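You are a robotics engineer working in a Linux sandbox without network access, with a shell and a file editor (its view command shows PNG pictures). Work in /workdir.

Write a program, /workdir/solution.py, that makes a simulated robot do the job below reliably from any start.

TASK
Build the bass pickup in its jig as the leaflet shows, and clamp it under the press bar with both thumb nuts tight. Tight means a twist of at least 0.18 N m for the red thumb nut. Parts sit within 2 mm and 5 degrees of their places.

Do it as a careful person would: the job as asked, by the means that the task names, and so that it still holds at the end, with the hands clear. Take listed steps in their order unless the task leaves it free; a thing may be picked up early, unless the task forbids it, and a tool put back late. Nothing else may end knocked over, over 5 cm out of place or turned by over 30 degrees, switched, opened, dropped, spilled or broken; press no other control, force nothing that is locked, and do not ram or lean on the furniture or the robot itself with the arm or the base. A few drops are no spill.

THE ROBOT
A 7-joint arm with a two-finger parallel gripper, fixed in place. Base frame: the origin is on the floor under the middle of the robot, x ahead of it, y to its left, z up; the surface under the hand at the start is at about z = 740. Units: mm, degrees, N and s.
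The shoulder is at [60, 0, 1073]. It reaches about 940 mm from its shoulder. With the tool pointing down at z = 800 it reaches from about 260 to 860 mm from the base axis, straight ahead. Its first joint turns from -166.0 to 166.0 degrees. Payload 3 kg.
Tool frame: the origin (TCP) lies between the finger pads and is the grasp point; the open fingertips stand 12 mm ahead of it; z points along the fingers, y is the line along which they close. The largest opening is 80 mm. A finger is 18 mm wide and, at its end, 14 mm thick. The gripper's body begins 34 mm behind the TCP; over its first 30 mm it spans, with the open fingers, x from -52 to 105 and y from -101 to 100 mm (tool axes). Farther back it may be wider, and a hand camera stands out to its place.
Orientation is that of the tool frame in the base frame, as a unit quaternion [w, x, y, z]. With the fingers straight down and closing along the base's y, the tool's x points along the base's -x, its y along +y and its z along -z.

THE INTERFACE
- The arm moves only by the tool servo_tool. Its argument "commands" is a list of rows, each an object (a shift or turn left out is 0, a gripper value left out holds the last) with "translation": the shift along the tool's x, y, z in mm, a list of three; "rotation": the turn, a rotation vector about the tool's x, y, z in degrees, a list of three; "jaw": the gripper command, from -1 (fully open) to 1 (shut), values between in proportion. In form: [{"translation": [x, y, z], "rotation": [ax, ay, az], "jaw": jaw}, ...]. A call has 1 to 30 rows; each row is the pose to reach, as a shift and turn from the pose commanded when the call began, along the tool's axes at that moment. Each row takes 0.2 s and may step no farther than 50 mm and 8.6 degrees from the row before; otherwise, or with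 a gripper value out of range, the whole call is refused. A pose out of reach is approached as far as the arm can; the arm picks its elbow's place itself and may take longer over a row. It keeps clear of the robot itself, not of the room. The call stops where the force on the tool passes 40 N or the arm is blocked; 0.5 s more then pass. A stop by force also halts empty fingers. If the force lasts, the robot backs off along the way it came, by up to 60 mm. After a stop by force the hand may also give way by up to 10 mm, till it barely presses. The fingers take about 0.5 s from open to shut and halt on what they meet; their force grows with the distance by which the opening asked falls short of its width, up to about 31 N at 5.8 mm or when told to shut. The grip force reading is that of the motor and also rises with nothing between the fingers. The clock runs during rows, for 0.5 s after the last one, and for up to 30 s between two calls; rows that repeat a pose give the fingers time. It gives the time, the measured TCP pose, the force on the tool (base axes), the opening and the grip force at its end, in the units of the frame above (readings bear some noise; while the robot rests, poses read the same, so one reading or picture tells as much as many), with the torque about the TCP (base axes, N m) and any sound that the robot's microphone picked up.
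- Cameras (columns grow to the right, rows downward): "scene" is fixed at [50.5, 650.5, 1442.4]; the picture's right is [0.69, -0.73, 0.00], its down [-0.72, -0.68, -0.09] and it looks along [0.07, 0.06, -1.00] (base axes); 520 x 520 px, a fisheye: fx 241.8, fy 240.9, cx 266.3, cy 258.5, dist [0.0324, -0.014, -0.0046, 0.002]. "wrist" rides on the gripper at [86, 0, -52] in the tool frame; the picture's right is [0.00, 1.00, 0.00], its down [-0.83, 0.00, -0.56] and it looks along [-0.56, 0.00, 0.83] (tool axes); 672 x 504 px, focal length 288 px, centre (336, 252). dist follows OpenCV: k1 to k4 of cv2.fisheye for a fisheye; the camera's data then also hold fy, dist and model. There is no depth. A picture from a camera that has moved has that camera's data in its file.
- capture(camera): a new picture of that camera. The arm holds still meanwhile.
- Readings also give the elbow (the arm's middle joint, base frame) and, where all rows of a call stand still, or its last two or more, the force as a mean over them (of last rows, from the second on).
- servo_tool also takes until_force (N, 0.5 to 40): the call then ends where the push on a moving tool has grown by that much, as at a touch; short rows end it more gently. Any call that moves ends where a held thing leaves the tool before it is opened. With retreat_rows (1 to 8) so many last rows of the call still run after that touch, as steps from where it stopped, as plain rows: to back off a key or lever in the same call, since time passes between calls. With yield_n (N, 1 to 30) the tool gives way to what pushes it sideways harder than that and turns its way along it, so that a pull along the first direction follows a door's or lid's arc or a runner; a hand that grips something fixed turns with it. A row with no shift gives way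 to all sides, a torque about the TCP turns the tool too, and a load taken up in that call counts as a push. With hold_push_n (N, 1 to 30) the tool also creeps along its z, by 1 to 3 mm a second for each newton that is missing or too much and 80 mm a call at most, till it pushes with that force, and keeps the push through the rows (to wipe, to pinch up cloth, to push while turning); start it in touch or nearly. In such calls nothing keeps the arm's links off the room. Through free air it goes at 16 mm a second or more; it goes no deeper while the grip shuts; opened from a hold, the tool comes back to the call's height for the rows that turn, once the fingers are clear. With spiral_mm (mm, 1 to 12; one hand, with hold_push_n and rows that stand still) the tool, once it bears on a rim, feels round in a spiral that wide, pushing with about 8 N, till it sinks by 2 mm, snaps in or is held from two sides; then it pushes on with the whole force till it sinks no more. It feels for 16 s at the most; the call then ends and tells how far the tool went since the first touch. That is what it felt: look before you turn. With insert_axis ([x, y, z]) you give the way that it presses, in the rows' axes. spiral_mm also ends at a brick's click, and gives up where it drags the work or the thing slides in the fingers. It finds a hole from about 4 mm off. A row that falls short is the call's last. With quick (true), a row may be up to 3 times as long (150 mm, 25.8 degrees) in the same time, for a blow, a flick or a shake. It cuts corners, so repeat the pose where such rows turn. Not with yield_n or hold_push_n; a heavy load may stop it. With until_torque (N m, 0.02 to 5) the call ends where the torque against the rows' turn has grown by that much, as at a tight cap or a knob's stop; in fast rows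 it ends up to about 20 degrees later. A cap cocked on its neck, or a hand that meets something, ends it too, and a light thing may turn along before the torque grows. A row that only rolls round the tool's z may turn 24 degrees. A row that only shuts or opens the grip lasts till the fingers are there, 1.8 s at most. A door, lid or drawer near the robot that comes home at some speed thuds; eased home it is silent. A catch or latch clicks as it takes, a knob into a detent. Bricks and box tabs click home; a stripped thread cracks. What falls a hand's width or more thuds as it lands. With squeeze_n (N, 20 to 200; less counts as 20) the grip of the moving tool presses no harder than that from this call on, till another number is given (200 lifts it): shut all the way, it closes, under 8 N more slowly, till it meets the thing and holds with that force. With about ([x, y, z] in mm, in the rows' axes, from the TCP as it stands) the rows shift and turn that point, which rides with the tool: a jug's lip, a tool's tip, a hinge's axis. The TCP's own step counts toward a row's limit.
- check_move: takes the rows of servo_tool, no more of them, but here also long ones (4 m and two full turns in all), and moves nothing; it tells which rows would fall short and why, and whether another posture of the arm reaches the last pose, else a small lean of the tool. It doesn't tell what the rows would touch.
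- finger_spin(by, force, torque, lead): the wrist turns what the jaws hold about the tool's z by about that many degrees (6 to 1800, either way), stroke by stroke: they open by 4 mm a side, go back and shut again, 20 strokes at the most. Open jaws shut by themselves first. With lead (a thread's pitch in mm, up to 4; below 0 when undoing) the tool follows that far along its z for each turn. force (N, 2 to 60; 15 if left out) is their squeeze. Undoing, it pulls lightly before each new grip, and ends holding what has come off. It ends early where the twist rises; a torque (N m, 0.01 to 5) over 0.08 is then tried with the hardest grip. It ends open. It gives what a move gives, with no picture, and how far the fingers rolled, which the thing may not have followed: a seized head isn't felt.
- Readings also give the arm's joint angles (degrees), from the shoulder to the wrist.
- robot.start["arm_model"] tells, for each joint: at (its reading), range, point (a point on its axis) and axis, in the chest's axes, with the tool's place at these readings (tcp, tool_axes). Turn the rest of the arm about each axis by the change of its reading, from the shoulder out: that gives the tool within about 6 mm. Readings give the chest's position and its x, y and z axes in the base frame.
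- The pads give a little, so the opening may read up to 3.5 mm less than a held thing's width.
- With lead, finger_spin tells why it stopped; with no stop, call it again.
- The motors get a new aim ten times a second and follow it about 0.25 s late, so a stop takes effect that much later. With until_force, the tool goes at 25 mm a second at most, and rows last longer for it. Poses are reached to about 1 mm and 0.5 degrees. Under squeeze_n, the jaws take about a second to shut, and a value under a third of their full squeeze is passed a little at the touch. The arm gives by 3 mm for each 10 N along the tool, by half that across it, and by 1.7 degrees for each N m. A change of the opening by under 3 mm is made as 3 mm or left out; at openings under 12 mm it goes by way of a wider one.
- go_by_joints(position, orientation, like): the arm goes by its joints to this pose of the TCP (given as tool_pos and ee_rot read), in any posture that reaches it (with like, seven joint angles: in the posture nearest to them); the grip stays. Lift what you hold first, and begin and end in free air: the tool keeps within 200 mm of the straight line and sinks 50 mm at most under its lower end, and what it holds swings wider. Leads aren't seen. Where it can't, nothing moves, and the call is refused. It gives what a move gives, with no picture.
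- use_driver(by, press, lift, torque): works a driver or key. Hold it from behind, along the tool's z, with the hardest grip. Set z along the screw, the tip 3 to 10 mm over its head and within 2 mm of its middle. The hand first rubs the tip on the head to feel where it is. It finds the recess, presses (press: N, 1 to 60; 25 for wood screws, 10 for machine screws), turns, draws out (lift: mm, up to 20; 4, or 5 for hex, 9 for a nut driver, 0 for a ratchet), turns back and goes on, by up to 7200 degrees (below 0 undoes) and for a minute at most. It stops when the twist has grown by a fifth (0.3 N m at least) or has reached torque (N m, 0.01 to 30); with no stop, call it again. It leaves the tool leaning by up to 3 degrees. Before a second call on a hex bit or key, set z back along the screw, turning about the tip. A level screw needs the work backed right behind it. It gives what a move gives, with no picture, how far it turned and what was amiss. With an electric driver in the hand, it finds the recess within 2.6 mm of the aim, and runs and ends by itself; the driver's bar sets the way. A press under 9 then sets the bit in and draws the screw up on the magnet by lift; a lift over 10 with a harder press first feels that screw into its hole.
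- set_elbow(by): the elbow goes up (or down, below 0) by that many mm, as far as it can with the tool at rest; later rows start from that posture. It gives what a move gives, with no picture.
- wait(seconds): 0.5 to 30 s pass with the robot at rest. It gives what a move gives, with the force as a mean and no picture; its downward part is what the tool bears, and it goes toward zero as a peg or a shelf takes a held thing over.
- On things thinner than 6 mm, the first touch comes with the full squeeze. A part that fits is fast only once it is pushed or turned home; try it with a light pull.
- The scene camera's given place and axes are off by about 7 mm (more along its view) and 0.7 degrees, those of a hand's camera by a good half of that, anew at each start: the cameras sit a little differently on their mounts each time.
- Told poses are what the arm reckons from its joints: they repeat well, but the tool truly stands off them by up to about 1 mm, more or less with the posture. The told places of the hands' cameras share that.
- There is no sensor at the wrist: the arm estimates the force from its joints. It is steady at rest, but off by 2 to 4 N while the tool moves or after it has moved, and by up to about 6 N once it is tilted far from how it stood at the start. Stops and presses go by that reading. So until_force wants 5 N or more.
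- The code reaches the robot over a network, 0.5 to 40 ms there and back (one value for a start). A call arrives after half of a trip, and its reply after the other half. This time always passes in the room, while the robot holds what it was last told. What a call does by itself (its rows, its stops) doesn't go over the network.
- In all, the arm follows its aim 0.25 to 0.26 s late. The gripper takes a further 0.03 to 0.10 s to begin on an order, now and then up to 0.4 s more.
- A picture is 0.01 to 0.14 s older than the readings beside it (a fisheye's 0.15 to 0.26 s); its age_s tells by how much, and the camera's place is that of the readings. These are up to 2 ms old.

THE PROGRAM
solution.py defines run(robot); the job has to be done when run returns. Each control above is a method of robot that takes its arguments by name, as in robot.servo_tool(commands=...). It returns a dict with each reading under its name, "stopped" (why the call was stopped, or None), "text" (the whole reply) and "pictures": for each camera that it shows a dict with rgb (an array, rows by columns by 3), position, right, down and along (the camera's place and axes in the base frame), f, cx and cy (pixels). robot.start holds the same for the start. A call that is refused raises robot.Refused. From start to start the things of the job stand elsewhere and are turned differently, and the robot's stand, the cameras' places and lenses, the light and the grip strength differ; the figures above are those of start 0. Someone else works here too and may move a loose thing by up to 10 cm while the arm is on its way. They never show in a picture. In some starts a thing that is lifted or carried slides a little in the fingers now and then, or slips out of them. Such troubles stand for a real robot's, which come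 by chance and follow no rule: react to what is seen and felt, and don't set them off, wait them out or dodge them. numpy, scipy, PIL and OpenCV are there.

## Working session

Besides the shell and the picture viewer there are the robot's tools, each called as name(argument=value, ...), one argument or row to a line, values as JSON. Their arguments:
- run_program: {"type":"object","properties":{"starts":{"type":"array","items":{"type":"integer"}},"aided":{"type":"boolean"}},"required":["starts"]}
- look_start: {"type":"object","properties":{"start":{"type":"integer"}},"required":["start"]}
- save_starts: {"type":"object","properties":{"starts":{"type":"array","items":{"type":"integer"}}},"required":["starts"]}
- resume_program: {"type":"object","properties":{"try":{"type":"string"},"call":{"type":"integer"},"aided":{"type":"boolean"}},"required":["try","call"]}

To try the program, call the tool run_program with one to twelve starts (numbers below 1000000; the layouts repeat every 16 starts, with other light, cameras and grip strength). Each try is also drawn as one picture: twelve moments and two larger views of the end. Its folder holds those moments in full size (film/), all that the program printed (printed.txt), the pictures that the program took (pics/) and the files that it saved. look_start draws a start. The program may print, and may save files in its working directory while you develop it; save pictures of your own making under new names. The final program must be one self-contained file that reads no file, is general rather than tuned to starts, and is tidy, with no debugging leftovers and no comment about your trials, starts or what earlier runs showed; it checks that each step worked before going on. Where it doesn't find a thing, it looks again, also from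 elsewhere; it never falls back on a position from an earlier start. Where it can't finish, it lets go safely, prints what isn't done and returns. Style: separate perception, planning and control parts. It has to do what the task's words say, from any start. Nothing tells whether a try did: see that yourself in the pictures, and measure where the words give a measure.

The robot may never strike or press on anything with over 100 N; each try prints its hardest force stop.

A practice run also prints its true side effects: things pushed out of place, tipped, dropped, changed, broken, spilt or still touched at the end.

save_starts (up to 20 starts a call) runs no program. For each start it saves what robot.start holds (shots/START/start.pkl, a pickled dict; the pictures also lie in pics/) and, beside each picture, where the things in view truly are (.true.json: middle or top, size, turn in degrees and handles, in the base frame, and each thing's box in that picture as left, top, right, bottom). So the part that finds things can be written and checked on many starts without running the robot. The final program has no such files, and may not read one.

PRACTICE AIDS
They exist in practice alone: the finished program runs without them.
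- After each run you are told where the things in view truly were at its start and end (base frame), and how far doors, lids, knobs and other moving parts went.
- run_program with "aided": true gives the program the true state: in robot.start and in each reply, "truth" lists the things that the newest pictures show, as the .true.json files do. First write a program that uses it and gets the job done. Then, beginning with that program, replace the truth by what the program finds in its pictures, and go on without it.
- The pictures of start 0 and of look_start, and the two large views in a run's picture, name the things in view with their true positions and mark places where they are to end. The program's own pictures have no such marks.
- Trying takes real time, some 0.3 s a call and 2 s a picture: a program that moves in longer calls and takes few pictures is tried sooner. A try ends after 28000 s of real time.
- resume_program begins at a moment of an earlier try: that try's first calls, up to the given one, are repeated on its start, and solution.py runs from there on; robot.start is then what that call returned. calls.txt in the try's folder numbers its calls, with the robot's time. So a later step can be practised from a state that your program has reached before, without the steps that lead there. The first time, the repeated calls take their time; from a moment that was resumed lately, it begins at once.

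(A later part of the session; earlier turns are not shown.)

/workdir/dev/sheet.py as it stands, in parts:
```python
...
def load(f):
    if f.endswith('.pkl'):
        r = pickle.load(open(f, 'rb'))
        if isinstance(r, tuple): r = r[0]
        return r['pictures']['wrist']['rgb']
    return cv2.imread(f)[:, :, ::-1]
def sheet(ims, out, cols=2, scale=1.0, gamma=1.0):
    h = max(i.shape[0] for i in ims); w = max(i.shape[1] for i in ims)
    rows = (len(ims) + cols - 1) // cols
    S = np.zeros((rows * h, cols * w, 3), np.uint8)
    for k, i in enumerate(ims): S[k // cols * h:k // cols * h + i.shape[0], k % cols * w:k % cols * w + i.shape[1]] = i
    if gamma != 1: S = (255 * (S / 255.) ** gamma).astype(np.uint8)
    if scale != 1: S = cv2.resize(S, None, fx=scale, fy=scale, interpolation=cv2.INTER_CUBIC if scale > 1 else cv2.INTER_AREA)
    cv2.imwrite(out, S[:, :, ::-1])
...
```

View /workdir/view/a.png

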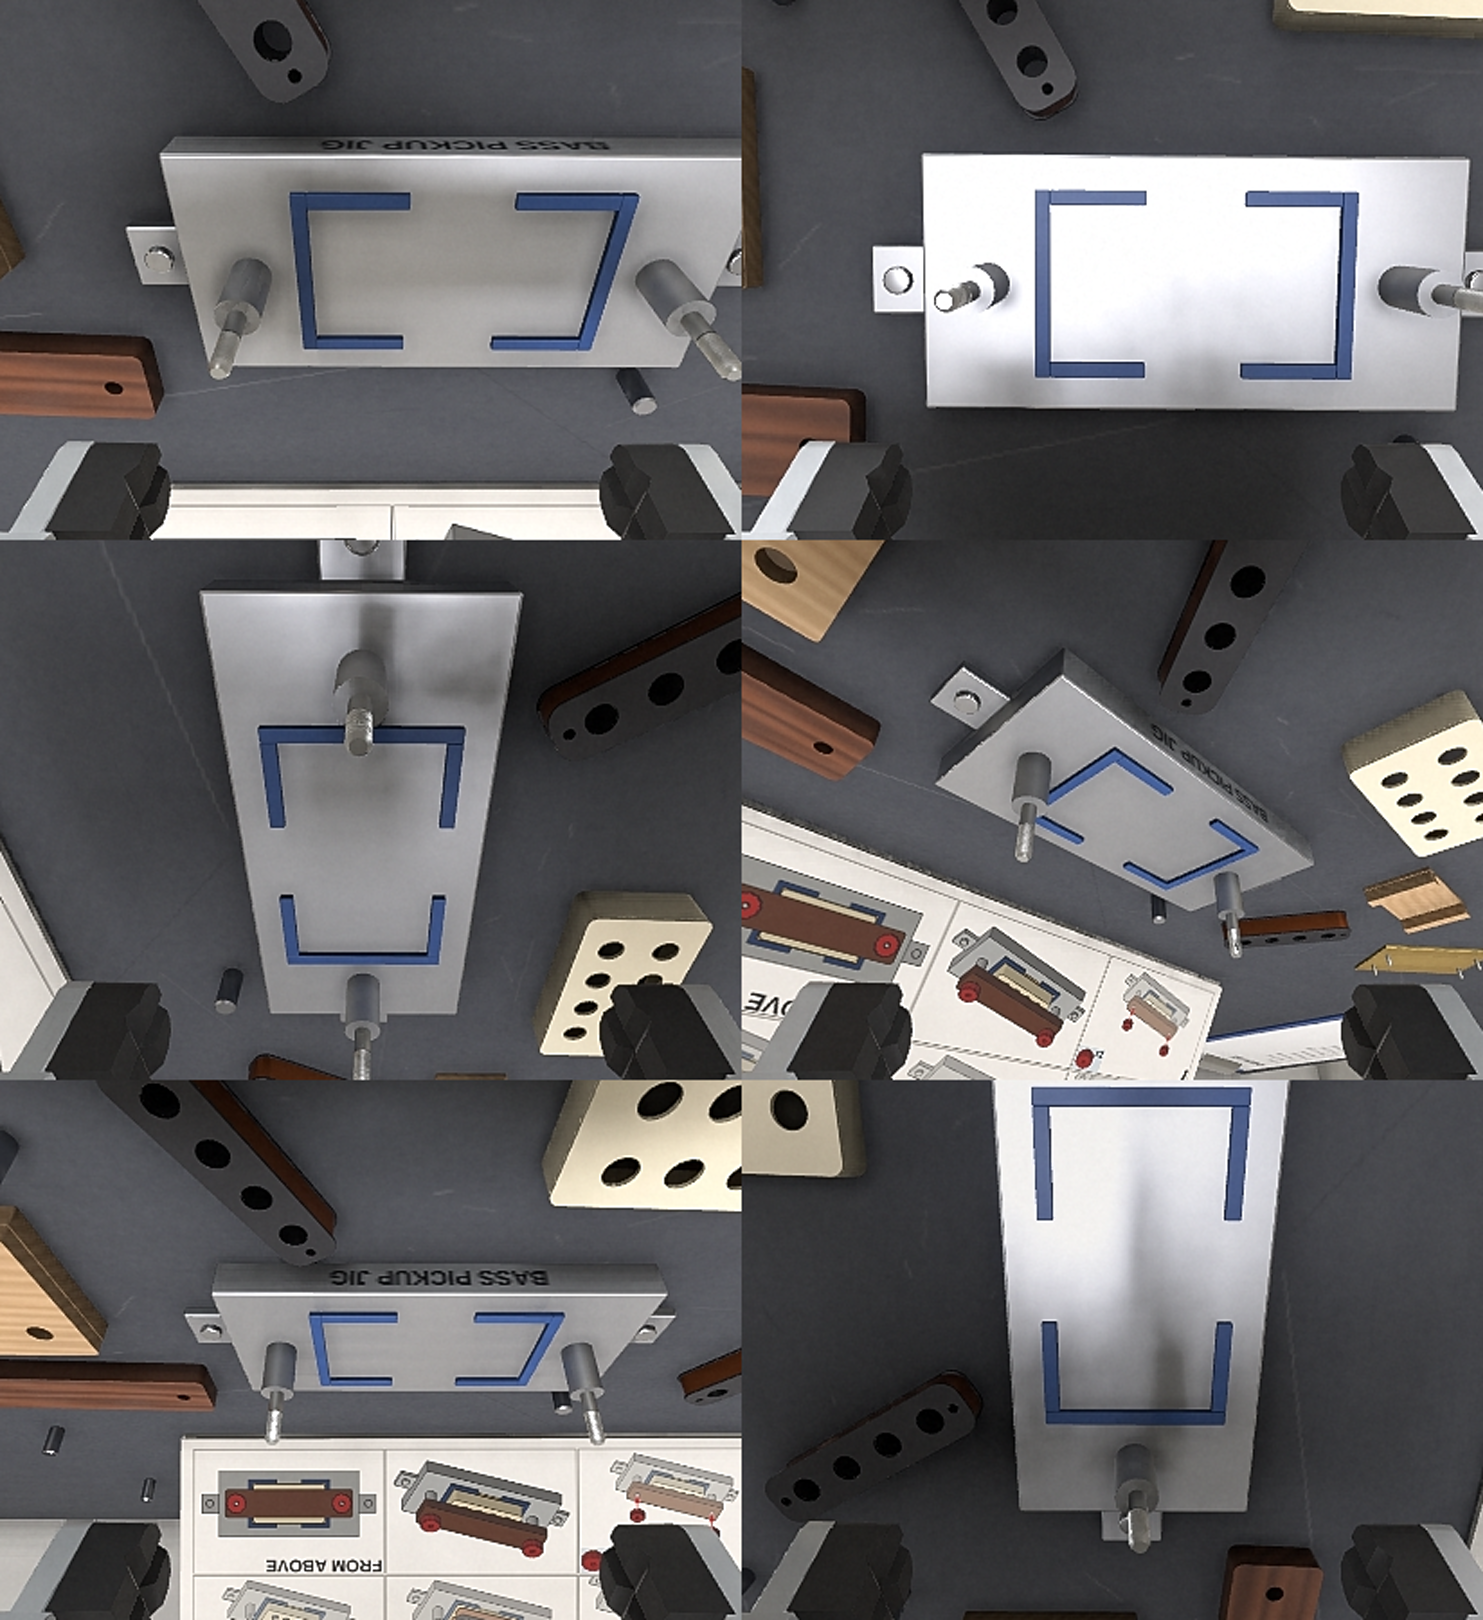

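View /workdir/view/b.png

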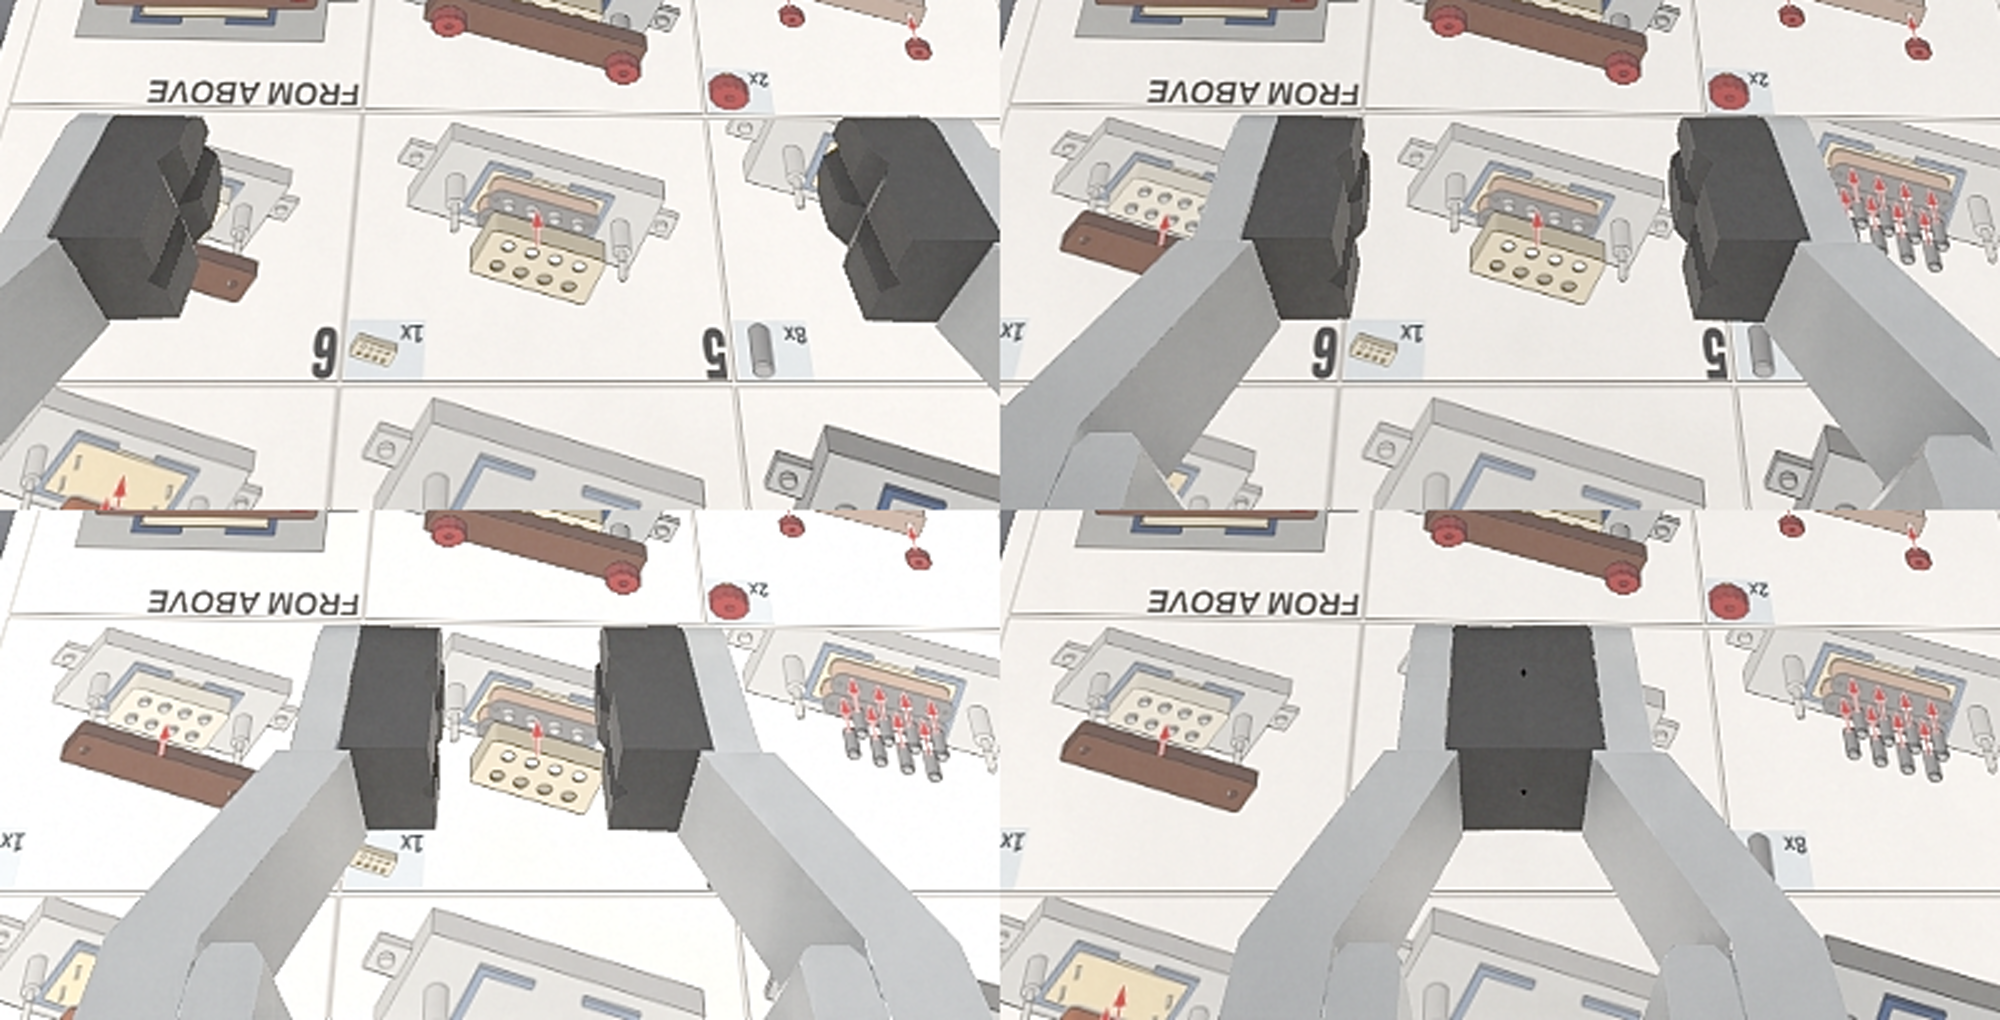

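```bash
cd /workdir; R=runs/003_start0; python3 dev/sheet.py runs/003_start3/shot_plate_{0,1,2,5}.pkl $R/shot_coil_{0,2,3,4}.pkl $R/shot_cover_3.pkl -c 3 -s 1.8 -r 156,110,516,390 -g 0.8 -o view/a.png
python3 dev/sheet.py $R/shot_nut_{0,1,3}.pkl $R/shot_mag_{0,1,3}.pkl -c 3 -s 3 -r 256,150,476,330 -g 0.7 -o view/b.png
```

```text
(no output)
```

View /workdir/view/a.png

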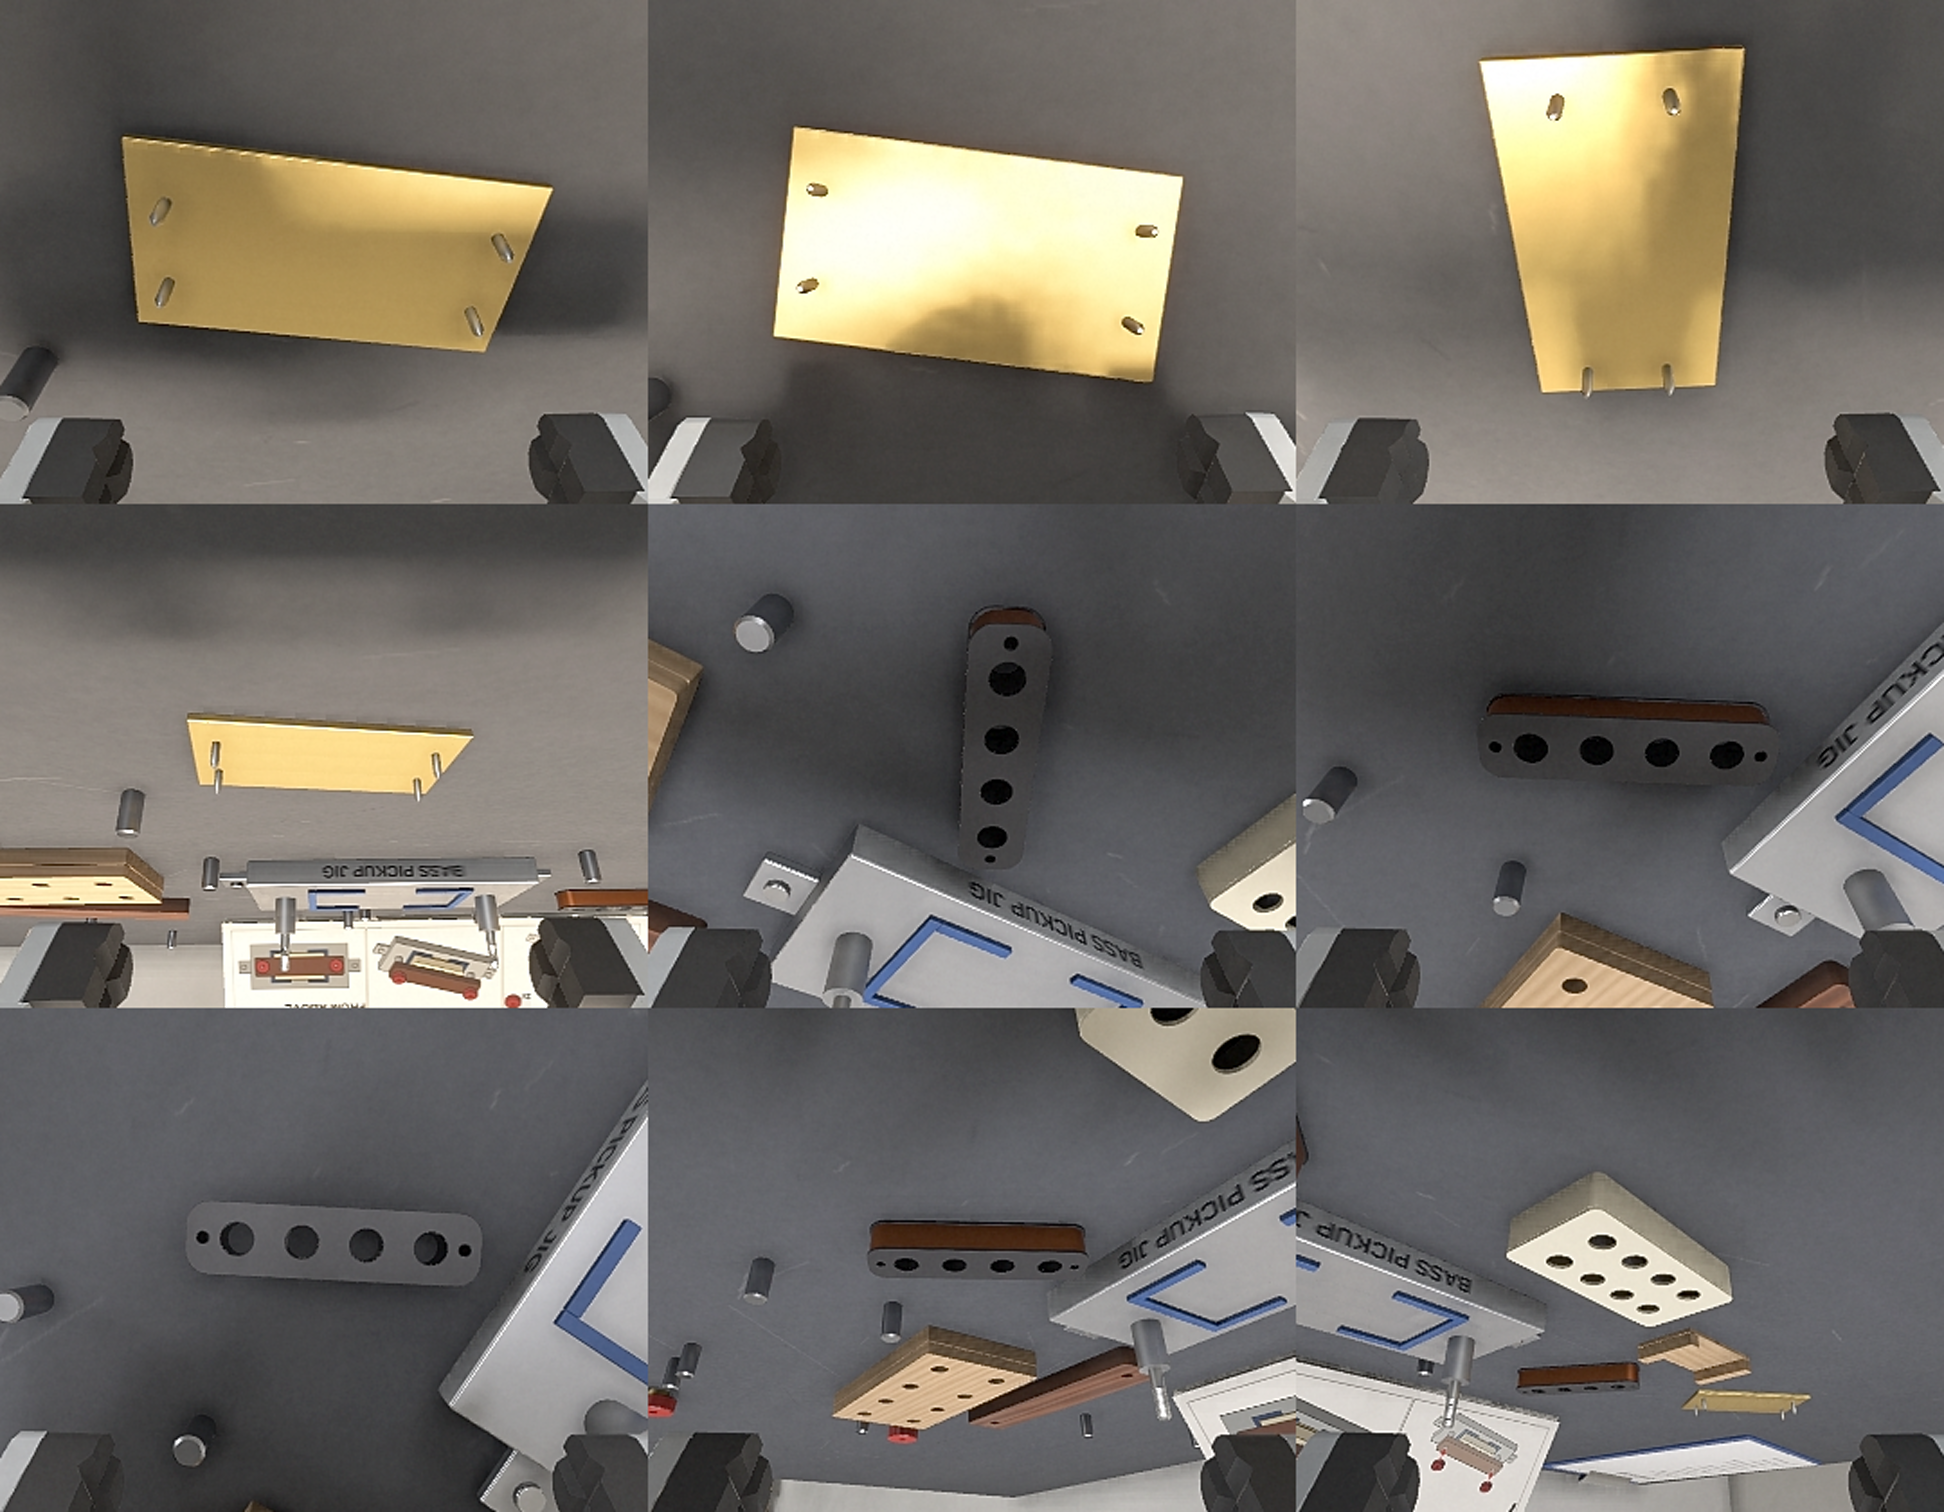

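View /workdir/view/b.png

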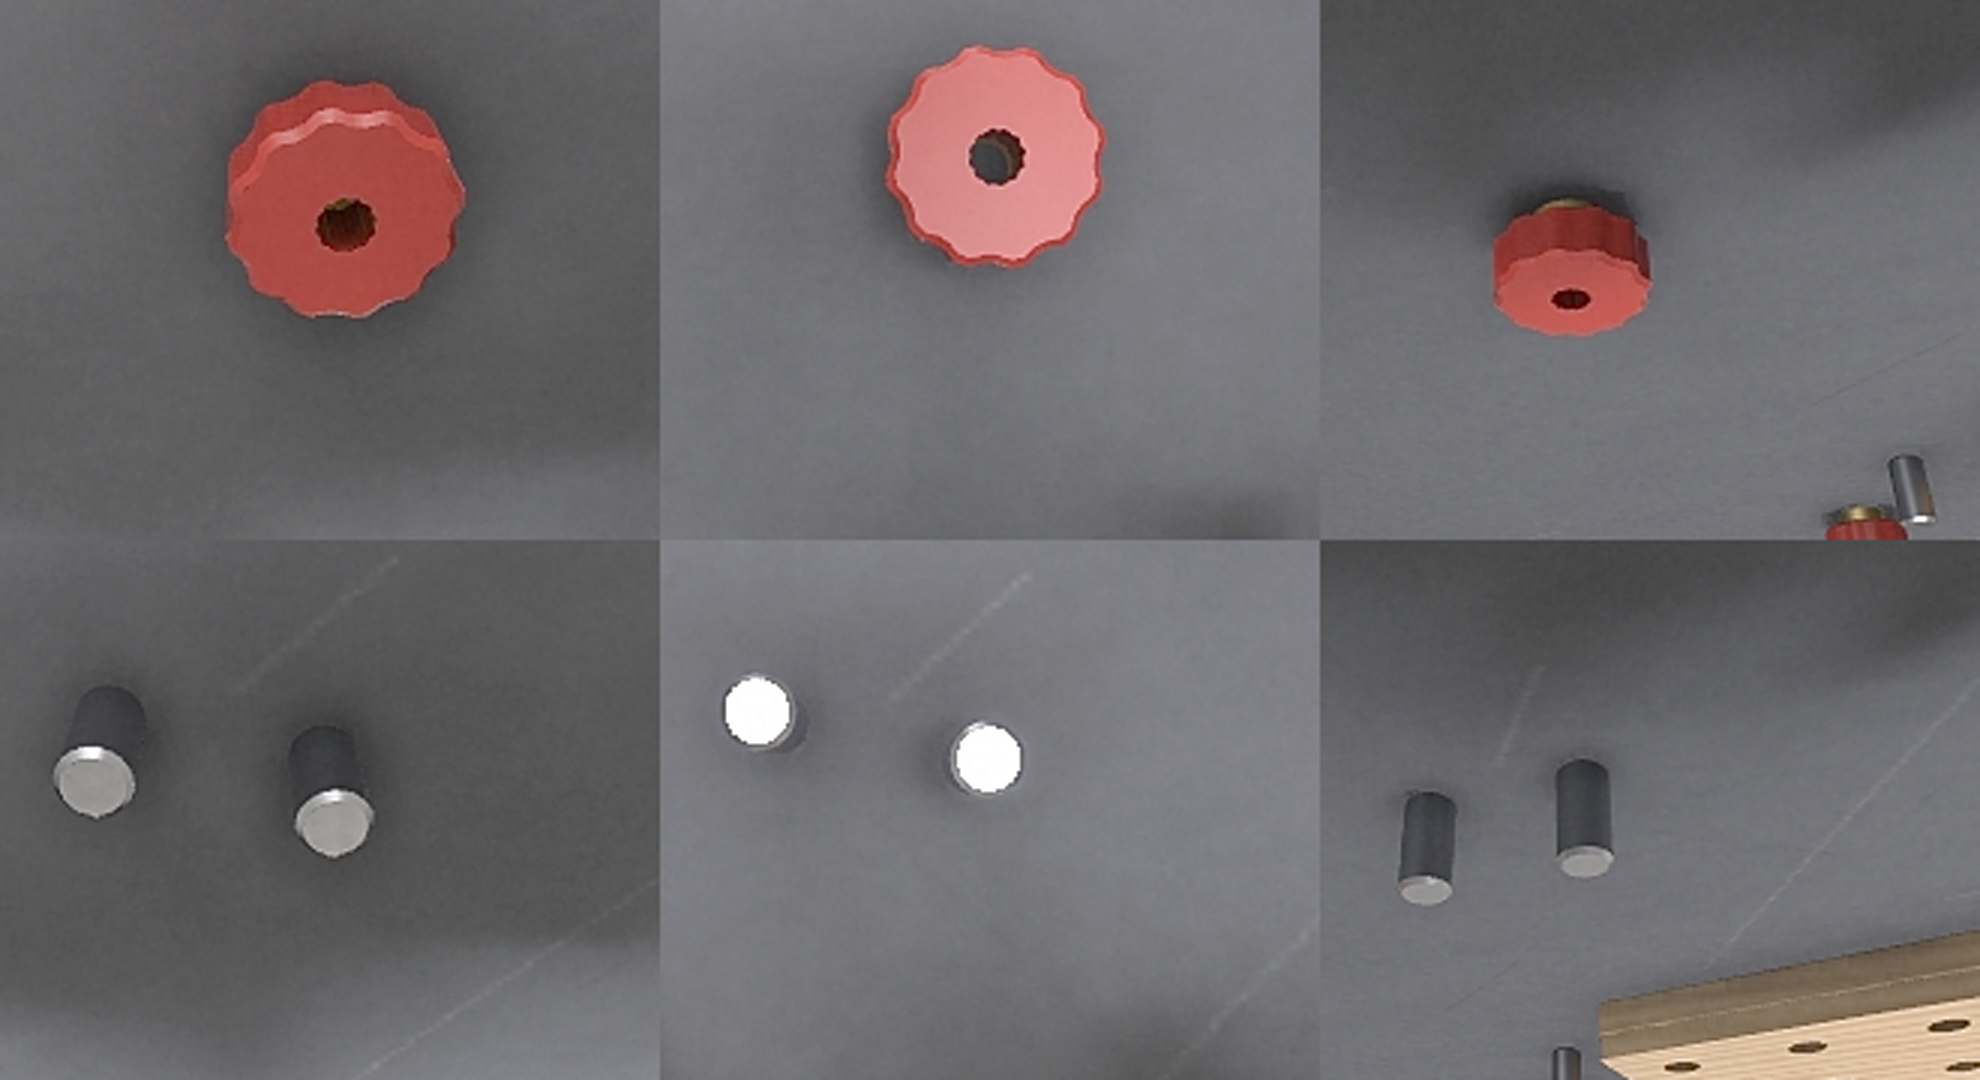

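```bash
cd /workdir; cat > dev/met.py <<'EOF'
import numpy as np, pickle, cv2, math
from scipy.spatial.transform import Rotation as Rot
from scipy.optimize import least_squares
def rv(v): return Rot.from_rotvec(v).as_matrix()
def rz(d): return rv([0, 0, np.radians(d)])
def quat_R(q): return Rot.from_quat([q[1], q[2], q[3], q[0]]).as_matrix()
def loadshot(f):
    r, m = pickle.load(open(f, 'rb')); p = r['pictures']['wrist']
    R = np.array([p['right'], p['down'], p['along']]).T
    U, _, Vt = np.linalg.svd(R)
    return dict(img=p['rgb'].astype(np.float32), R=U @ Vt, p=np.array(p['position']), f=p['f'], c=np.array([p['cx'], p['cy']]), m=m, truth=r.get('truth'), name=f.split('shot_')[-1][:-4])
def cam(v, he):
    return v['R'] @ rv(np.radians(he[3:6])), v['p'] + v['R'] @ he[:3]
def proj(v, he, P):
    R, p = cam(v, he); Q = (P - p) @ R
    f = v['f'] * (1 + (he[6] if len(he) > 6 else 0) / 100)
    xy = Q[:, :2] / Q[:, 2:3]
    if len(he) > 7: xy = xy * (1 + he[7] / 100 * (xy ** 2).sum(1, keepdims=True))
    return xy * f + v['c'] - 0.5
def ortho(v, he, ctr, z, size, res=0.25, yaw=0):
    nx, ny = int(size[0] / res), int(size[1] / res)
    g = np.stack(np.meshgrid((np.arange(nx) - nx / 2) * res, -(np.arange(ny) - ny / 2) * res), -1).reshape(-1, 2)
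    P = np.c_[g, np.zeros(len(g))] @ rz(yaw).T + [ctr[0], ctr[1], z]
    uv = proj(v, he, P).reshape(ny, nx, 2).astype(np.float32)
    return cv2.remap(v['img'], uv[..., 0], uv[..., 1], cv2.INTER_CUBIC).clip(0, 255).astype(np.uint8)
def line(a, b, step=2, trim=1):
    a = np.array(a, float); b = np.array(b, float)
    n = step if isinstance(step, int) and step > 4 else 10
    L = np.linalg.norm(b - a); t = (b - a) / L
    s = np.linspace(trim, L - trim, n)[:, None]
    return a + s * t, np.tile(t, (n, 1))
def ring(x, y, r, z, n=20):
    a = np.arange(n) * 2 * np.pi / n
    return np.c_[x + r * np.cos(a), y + r * np.sin(a), np.full(n, z)], np.c_[-np.sin(a), np.cos(a), np.zeros(n)]
def poly(pts, z0, z1, c, n=10, trim=1.5, mode='sil'):
    out = []
    for a, b in zip(pts, pts[1:] + pts[:1]):
        a = np.array(a, float); b = np.array(b, float)
        nrm = np.array([b[1] - a[1], a[0] - b[0]])
        z = z0 if (mode == 'sil' and nrm @ (c[:2] - a) > 0) else z1
        out.append(line([*a, z], [*b, z], n, trim))
    return out
def cylsil(x, y, r, z0, z1, c, n=6):
    d = c[:2] - [x, y]; D = np.linalg.norm(d); d /= D; e = np.array([-d[1], d[0]]); s = min(r / D, 0.99); out = []
    for sg in (1, -1):
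        q = np.array([x, y]) + r * (d * s + sg * e * math.sqrt(1 - s * s))
        out.append(line([*q, z0], [*q, z1], n, 1))
    return out
def search(img, uv, nrm, rng):
    s = np.arange(-rng - 1, rng + 1.01, 0.25); tan = np.c_[-nrm[:, 1], nrm[:, 0]]
    prof = 0
    for o in (-0.8, 0, 0.8):
        g = (uv + o * tan)[:, None] + s[None, :, None] * nrm[:, None]
        prof = prof + cv2.remap(img, g[..., 0].astype(np.float32), g[..., 1].astype(np.float32), cv2.INTER_CUBIC) / 3
    d = np.linalg.norm(prof[:, 4:] - prof[:, :-4], axis=2); s = s[2:-2]
    pk = np.zeros_like(d); m = (d[:, 1:-1] >= d[:, :-2]) & (d[:, 1:-1] > d[:, 2:]); pk[:, 1:-1] = d[:, 1:-1] * m
    k = np.argmax(pk * np.exp(-0.5 * (s / rng) ** 2), 1).clip(1, len(s) - 2); i = np.arange(len(k))
    a, b, c = d[i, k - 1], d[i, k], d[i, k + 1]
    return s[k] + 0.25 * np.clip(0.5 * (a - c) / np.minimum(a - 2 * b + c, -1e-6), -1, 1), pk[i, k]
def fit(items, par, free, prior={}, ranges=(6, 4, 2.5, 1.5, 1.5), verbose=True, minstr=10):
    """items: (view, objname, modelfn); par: dict of scalars/arrays. view['he'] names its hand-eye"""
    keys = [(k, i) for k in free for i in range(np.size(par[k]))]
    def put(x):
        q = {k: (np.array(v, float) if np.ndim(v) else v) for k, v in par.items()}
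        for (k, i), val in zip(keys, x):
            if np.ndim(q[k]): q[k][i] = val
            else: q[k] = val
        return q
    def geom(q, v, o, fn, cl=None):
        pose = q[o]; R = rz(pose[3]); t = np.array(pose[:3], float)
        if len(pose) > 4: R = R @ rv(np.radians([pose[4], pose[5], 0]))
        if 'off_' + v['name'] in q: t = t + q['off_' + v['name']]
        if o.startswith('tool'):
            Rt = v['R'] @ MOUNT_R.T; pt = v['p'] - Rt @ MOUNT_P; R = Rt @ R; t = pt + Rt @ t
        if cl is None: cl = (cam(v, q[v['he']])[1] - t) @ R
        e = fn(q, cl, v); P = np.vstack([a for a, b in e]); T = np.vstack([b for a, b in e])
        return P @ R.T + t, T @ R.T, cl
    x = np.array([np.ravel(par[k])[i] for k, i in keys], float); x0 = x.copy()
    sig = np.array([np.broadcast_to(prior.get(k, 100), np.size(par[k]))[i] for k, i in keys])
    for rng in ranges:
        q = put(x); obs = []
        for v, o, fn in items:
            P, T, cl = geom(q, v, o, fn); he = q[v['he']]
            uv = proj(v, he, P); t = proj(v, he, P + 0.1 * T) - uv; t /= np.linalg.norm(t, axis=1, keepdims=True); n = np.c_[t[:, 1], -t[:, 0]]
            d, st = search(v['img'], uv, n, rng)
            ok = (st > minstr) & (uv[:, 0] > 5) & (uv[:, 0] < 667) & (uv[:, 1] > 5) & (uv[:, 1] < 499)
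            if not o.startswith('tool'): ok &= ~((uv[:, 1] > 335) & (np.abs(uv[:, 0] - 336) > 100))
            obs.append((cl, ok, (uv + d[:, None] * n)[ok], n[ok]))
        def res(x, split=False):
            q = put(x); out = []
            for (v, o, fn), (cl, ok, e, n) in zip(items, obs):
                out.append(((proj(v, q[v['he']], geom(q, v, o, fn, cl)[0][ok]) - e) * n).sum(1))
            return out if split else np.concatenate(out + [0.3 * (x - x0) / sig])
        if len(x): sol = least_squares(res, x, loss='soft_l1' if rng > 3 else 'cauchy', f_scale=max(0.3, rng / 6), max_nfev=12); x = sol.x
    q = put(x)
    if verbose:
        for k in free: print(k, np.round(q[k], 2))
        print('med res', [f"{v['name']}:{np.median(np.abs(r)):.2f}/{len(r)}" for (v, o, fn), r in zip(items, res(x, True))])
    q['_geom'] = geom
    return q
def overlay(q, items, scale=4, margin=15):
    ims = []
    for v, o, fn in items:
        uv = proj(v, q[v['he']], q['_geom'](q, v, o, fn)[0])
        lo = np.maximum(uv.min(0) - margin, 0).astype(int); hi = np.minimum(uv.max(0) + margin, [672, 504]).astype(int)
        im = cv2.resize((255 * (v['img'][lo[1]:hi[1], lo[0]:hi[0]] / 255) ** 0.8).astype(np.uint8), None, fx=scale, fy=scale, interpolation=cv2.INTER_CUBIC)
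        for a in (uv - lo + 0.5) * scale - 0.5: cv2.circle(im, (int(a[0] * 16), int(a[1] * 16)), 24, (0, 255, 0), -1, cv2.LINE_AA, 4)
        ims.append(im)
    return ims
MOUNT_P = np.array([86.0, 0, -52.0]); MOUNT_R = np.array([[0, 1, 0], [-0.8277, 0, -0.5612], [-0.5612, 0, 0.8277]]).T
EOF
cat > dev/m1.py <<'EOF'
import sys; sys.path.insert(0,'dev')
from met import *; from sheet import sheet
import glob
L=[]
for f in sorted(glob.glob('runs/003_start*/shot_*.pkl')):
    v=loadshot(f); Rt=quat_R(v['m']['ee_rot']); L.append(np.r_[Rt.T@(v['p']-v['m']['tool_pos']), (Rt.T@v['R']).ravel()])
L=np.array(L); print(L.mean(0).round(4), L.std(0).round(4))
v=loadshot('runs/003_start0/shot_jig_1.pkl')
im=ortho(v,np.zeros(6),[640,300],760,(240,120),0.15,90)
for k in range(-120,120,10):
    x=int(800+k/0.15); cv2.line(im,(x,0),(x,800),(255,0,0) if k else (0,255,0),1)
for k in range(-60,60,10):
    y=int(400+k/0.15); cv2.line(im,(0,y),(1600,y),(255,0,0) if k else (0,255,0),1)
sheet([im],'view/a.png',1)
EOF
python3 dev/m1.py
```

```text
[ 8.62907e+01 -3.75000e-02 -5.30155e+01  9.00000e-04 -8.27000e-01
 -5.62200e-01  1.00000e+00  9.00000e-04  2.00000e-04  3.00000e-04
 -5.62200e-01  8.27000e-01] [0.4321 0.389  0.2189 0.0013 0.0005 0.0007 0.     0.0014 0.0009 0.001
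 0.0007 0.0005]
```

View /workdir/view/a.png

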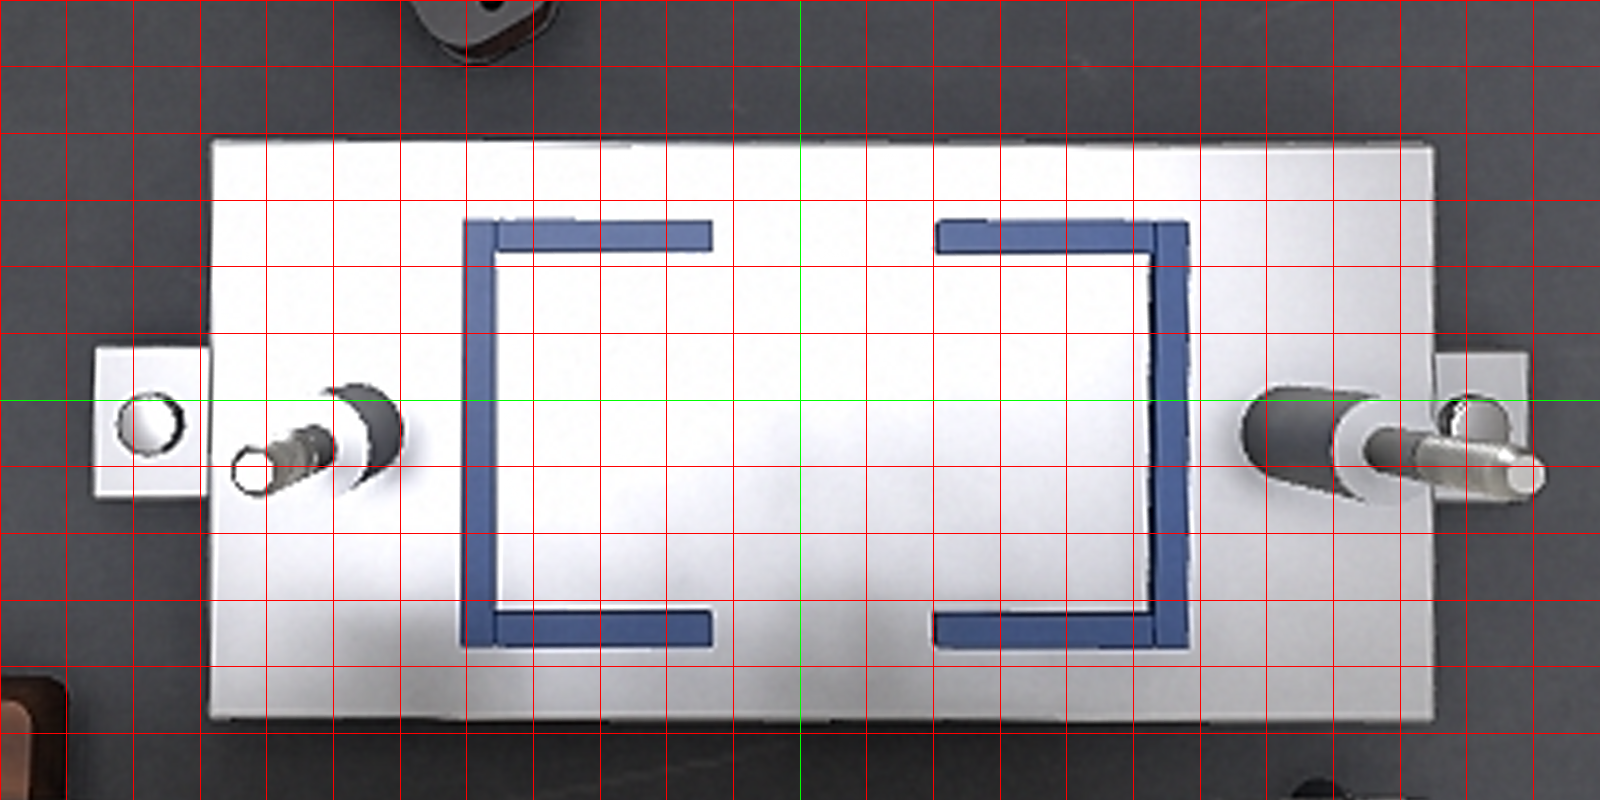

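```bash
cd /workdir; cat > dev/m1.py <<'EOF'
import sys; sys.path.insert(0,'dev')
from met import *; from sheet import sheet
import glob
for f in sorted(glob.glob('runs/003_start0/shot_*.pkl'))[::2]:
    v=loadshot(f); Rt=quat_R(v['m']['ee_rot']); print(v['name'],(Rt.T@(v['p']-v['m']['tool_pos'])).round(2), (v['R'].T@(v['m']['tool_pos']-v['p'])).round(2), np.degrees(Rot.from_matrix(MOUNT_R.T@Rt.T@v['R']).as_rotvec()).round(2), v['m']['joint angles'])
for s in range(16):
    d=pickle.load(open(f'shots/{s}/start.pkl','rb')); p=d['pictures']['wrist']; R=np.array([p['right'], p['down'], p['along']]).T
    print(s,(R.T@(d['tool_pos']-p['position'])).round(2), np.round(d['arm_model']['tcp']+np.array(d['chest position'])-d['tool_pos'],1))
EOF
python3 dev/m1.py
```

```text
bar_0 [ 8.599e+01  7.000e-02 -5.314e+01] [-0.2  41.31 92.27] [-0.03  0.07 -0.03] [62.0, 64.2, -65.4, 99.6, 66.8, 63.8, -29.3]
bar_2 [ 86.53   0.82 -53.04] [-0.86 41.72 92.52] [-0.08 -0.01 -0.09] [58.5, 66.3, -67.5, 97.9, 77.2, 72.1, 53.8]
coil_1 [ 86.46   0.15 -52.84] [-0.14 41.83 92.29] [-0.05  0.01  0.04] [78.6, 80.2, -77.2, 89.4, 61.1, 100.0, -41.3]
coil_3 [ 86.85   0.82 -52.84] [-0.8  42.05 92.56] [-0.12 -0.07 -0.12] [77.2, 72.0, -77.0, 114.5, 90.8, 99.0, 22.6]
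cover_0 [ 86.02   0.13 -52.99] [-0.32 41.41 92.16] [-0.03  0.05 -0.14] [102.3, 64.8, -71.7, 113.2, 73.1, 64.4, -6.2]
cover_2 [ 86.4   -0.78 -53.01] [ 0.7  41.6  92.44] [-0.1  -0.01 -0.13] [96.3, 53.7, -63.2, 113.9, 62.4, 54.7, -93.0]
jaw_-0.5 [ 8.571e+01 -2.000e-02 -5.317e+01] [-0.18 41.03 92.14] [-0.04  0.05 -0.17] [77.8, 64.4, -77.3, 85.1, 64.2, 80.5, -5.2]
jaw_0.3 [ 8.571e+01 -2.000e-02 -5.317e+01] [-0.18 41.03 92.14] [-0.04  0.05 -0.17] [77.8, 64.4, -77.3, 85.1, 64.2, 80.5, -5.2]
jaw_0.75 [ 8.571e+01 -2.000e-02 -5.317e+01] [-0.18 41.03 92.14] [-0.04  0.05 -0.17] [77.8, 64.4, -77.3, 85.1, 64.2, 80.5, -5.2]
jaw_1 [ 8.571e+01 -2.000e-02 -5.317e+01] [-0.18 41.03 92.14] [-0.04  0.05 -0.17] [77.8, 64.4, -77.3, 85.1, 64.2, 80.5, -5.2]
jig_1 [ 86.32   0.49 -52.79] [-0.5  41.66 92.21] [-0.1  -0.09 -0.21] [20.4, 58.5, 1.0, 58.3, 9.4, 91.3, 18.7]
jig_2 [ 8.616e+01 -2.000e-02 -5.328e+01] [-3.000e-02  4.138e+01  9.247e+01] [-0.02 -0.03 -0.13] [24.1, 41.4, 3.5, 88.0, -7.5, 65.3, -14.0]
jig_4 [ 86.33  -0.68 -52.74] [ 0.63 41.73 92.15] [-0.08  0.02 -0.02] [11.4, 32.7, 13.8, 107.4, -11.5, 41.5, -58.3]
jig_6 [ 85.48   0.27 -52.79] [-0.33 41.17 91.65] [ 0.03  0.04 -0.  ] [44.5, 16.5, -17.9, 136.8, -51.3, 8.2, 78.0]
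jig_8 [ 86.58   0.49 -53.27] [-0.67 41.72 92.7 ] [-0.03  0.05 -0.13] [29.0, 30.7, -6.8, 111.0, 30.3, 36.3, 89.2]
mag_0 [ 85.91   0.1  -52.82] [-0.24 41.39 91.96] [-0.04  0.04 -0.09] [87.7, 58.1, -72.4, 141.8, 82.3, 55.2, -49.9]
mag_2 [ 86.95   0.68 -53.11] [-0.84 42.03 92.81] [-0.08  0.01 -0.19] [75.7, 61.1, -73.7, 136.4, 81.4, 74.2, 2.5]
nut_0 [ 8.591e+01  6.000e-02 -5.300e+01] [-0.24 41.26 92.13] [-0.06  0.07 -0.08] [68.4, 52.8, -67.5, 139.8, 78.6, 49.5, -62.5]
nut_2 [ 86.71   0.58 -52.79] [-0.68 42.05 92.4 ] [-0.06  0.04 -0.04] [57.5, 59.3, -69.7, 132.4, 76.1, 71.4, -7.9]
0 [-0.37 41.04 92.15] [0.1 0.1 0.2]
1 [ 0.61 41.72 92.05] [-0.2 -0.1 -0.2]
2 [-0.19 41.87 92.5 ] [-0.1 -0.1 -0.1]
3 [ 0.2  42.06 92.93] [-0.2 -0.   0. ]
4 [-0.48 41.88 92.73] [0.  0.2 0.3]
5 [-0.21 41.44 88.79] [0.1 0.2 0. ]
6 [1.000e-02 4.205e+01 9.239e+01] [0.2 0.1 0. ]
7 [2.000e-02 4.134e+01 9.202e+01] [-0.1  0.1 -0. ]
8 [-0.58 41.79 92.2 ] [-0.1 -0.3 -0.2]
9 [-0.22 41.17 92.33] [-0.1 -0.2  0.1]
10 [-7.000e-02  4.250e+01  9.266e+01] [-0.1 -0.2 -0.1]
11 [ 0.15 41.46 91.95] [ 0.   0.  -0.2]
12 [ 0.14 42.1  92.67] [0.  0.1 0. ]
13 [ 0.24 41.65 92.6 ] [ 0.1 -0.1  0. ]
14 [ 0.46 41.6  92.46] [-0.2  0.   0.1]
15 [-0.33 41.46 92.07] [-0.2 -0.4 -0.4]
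```

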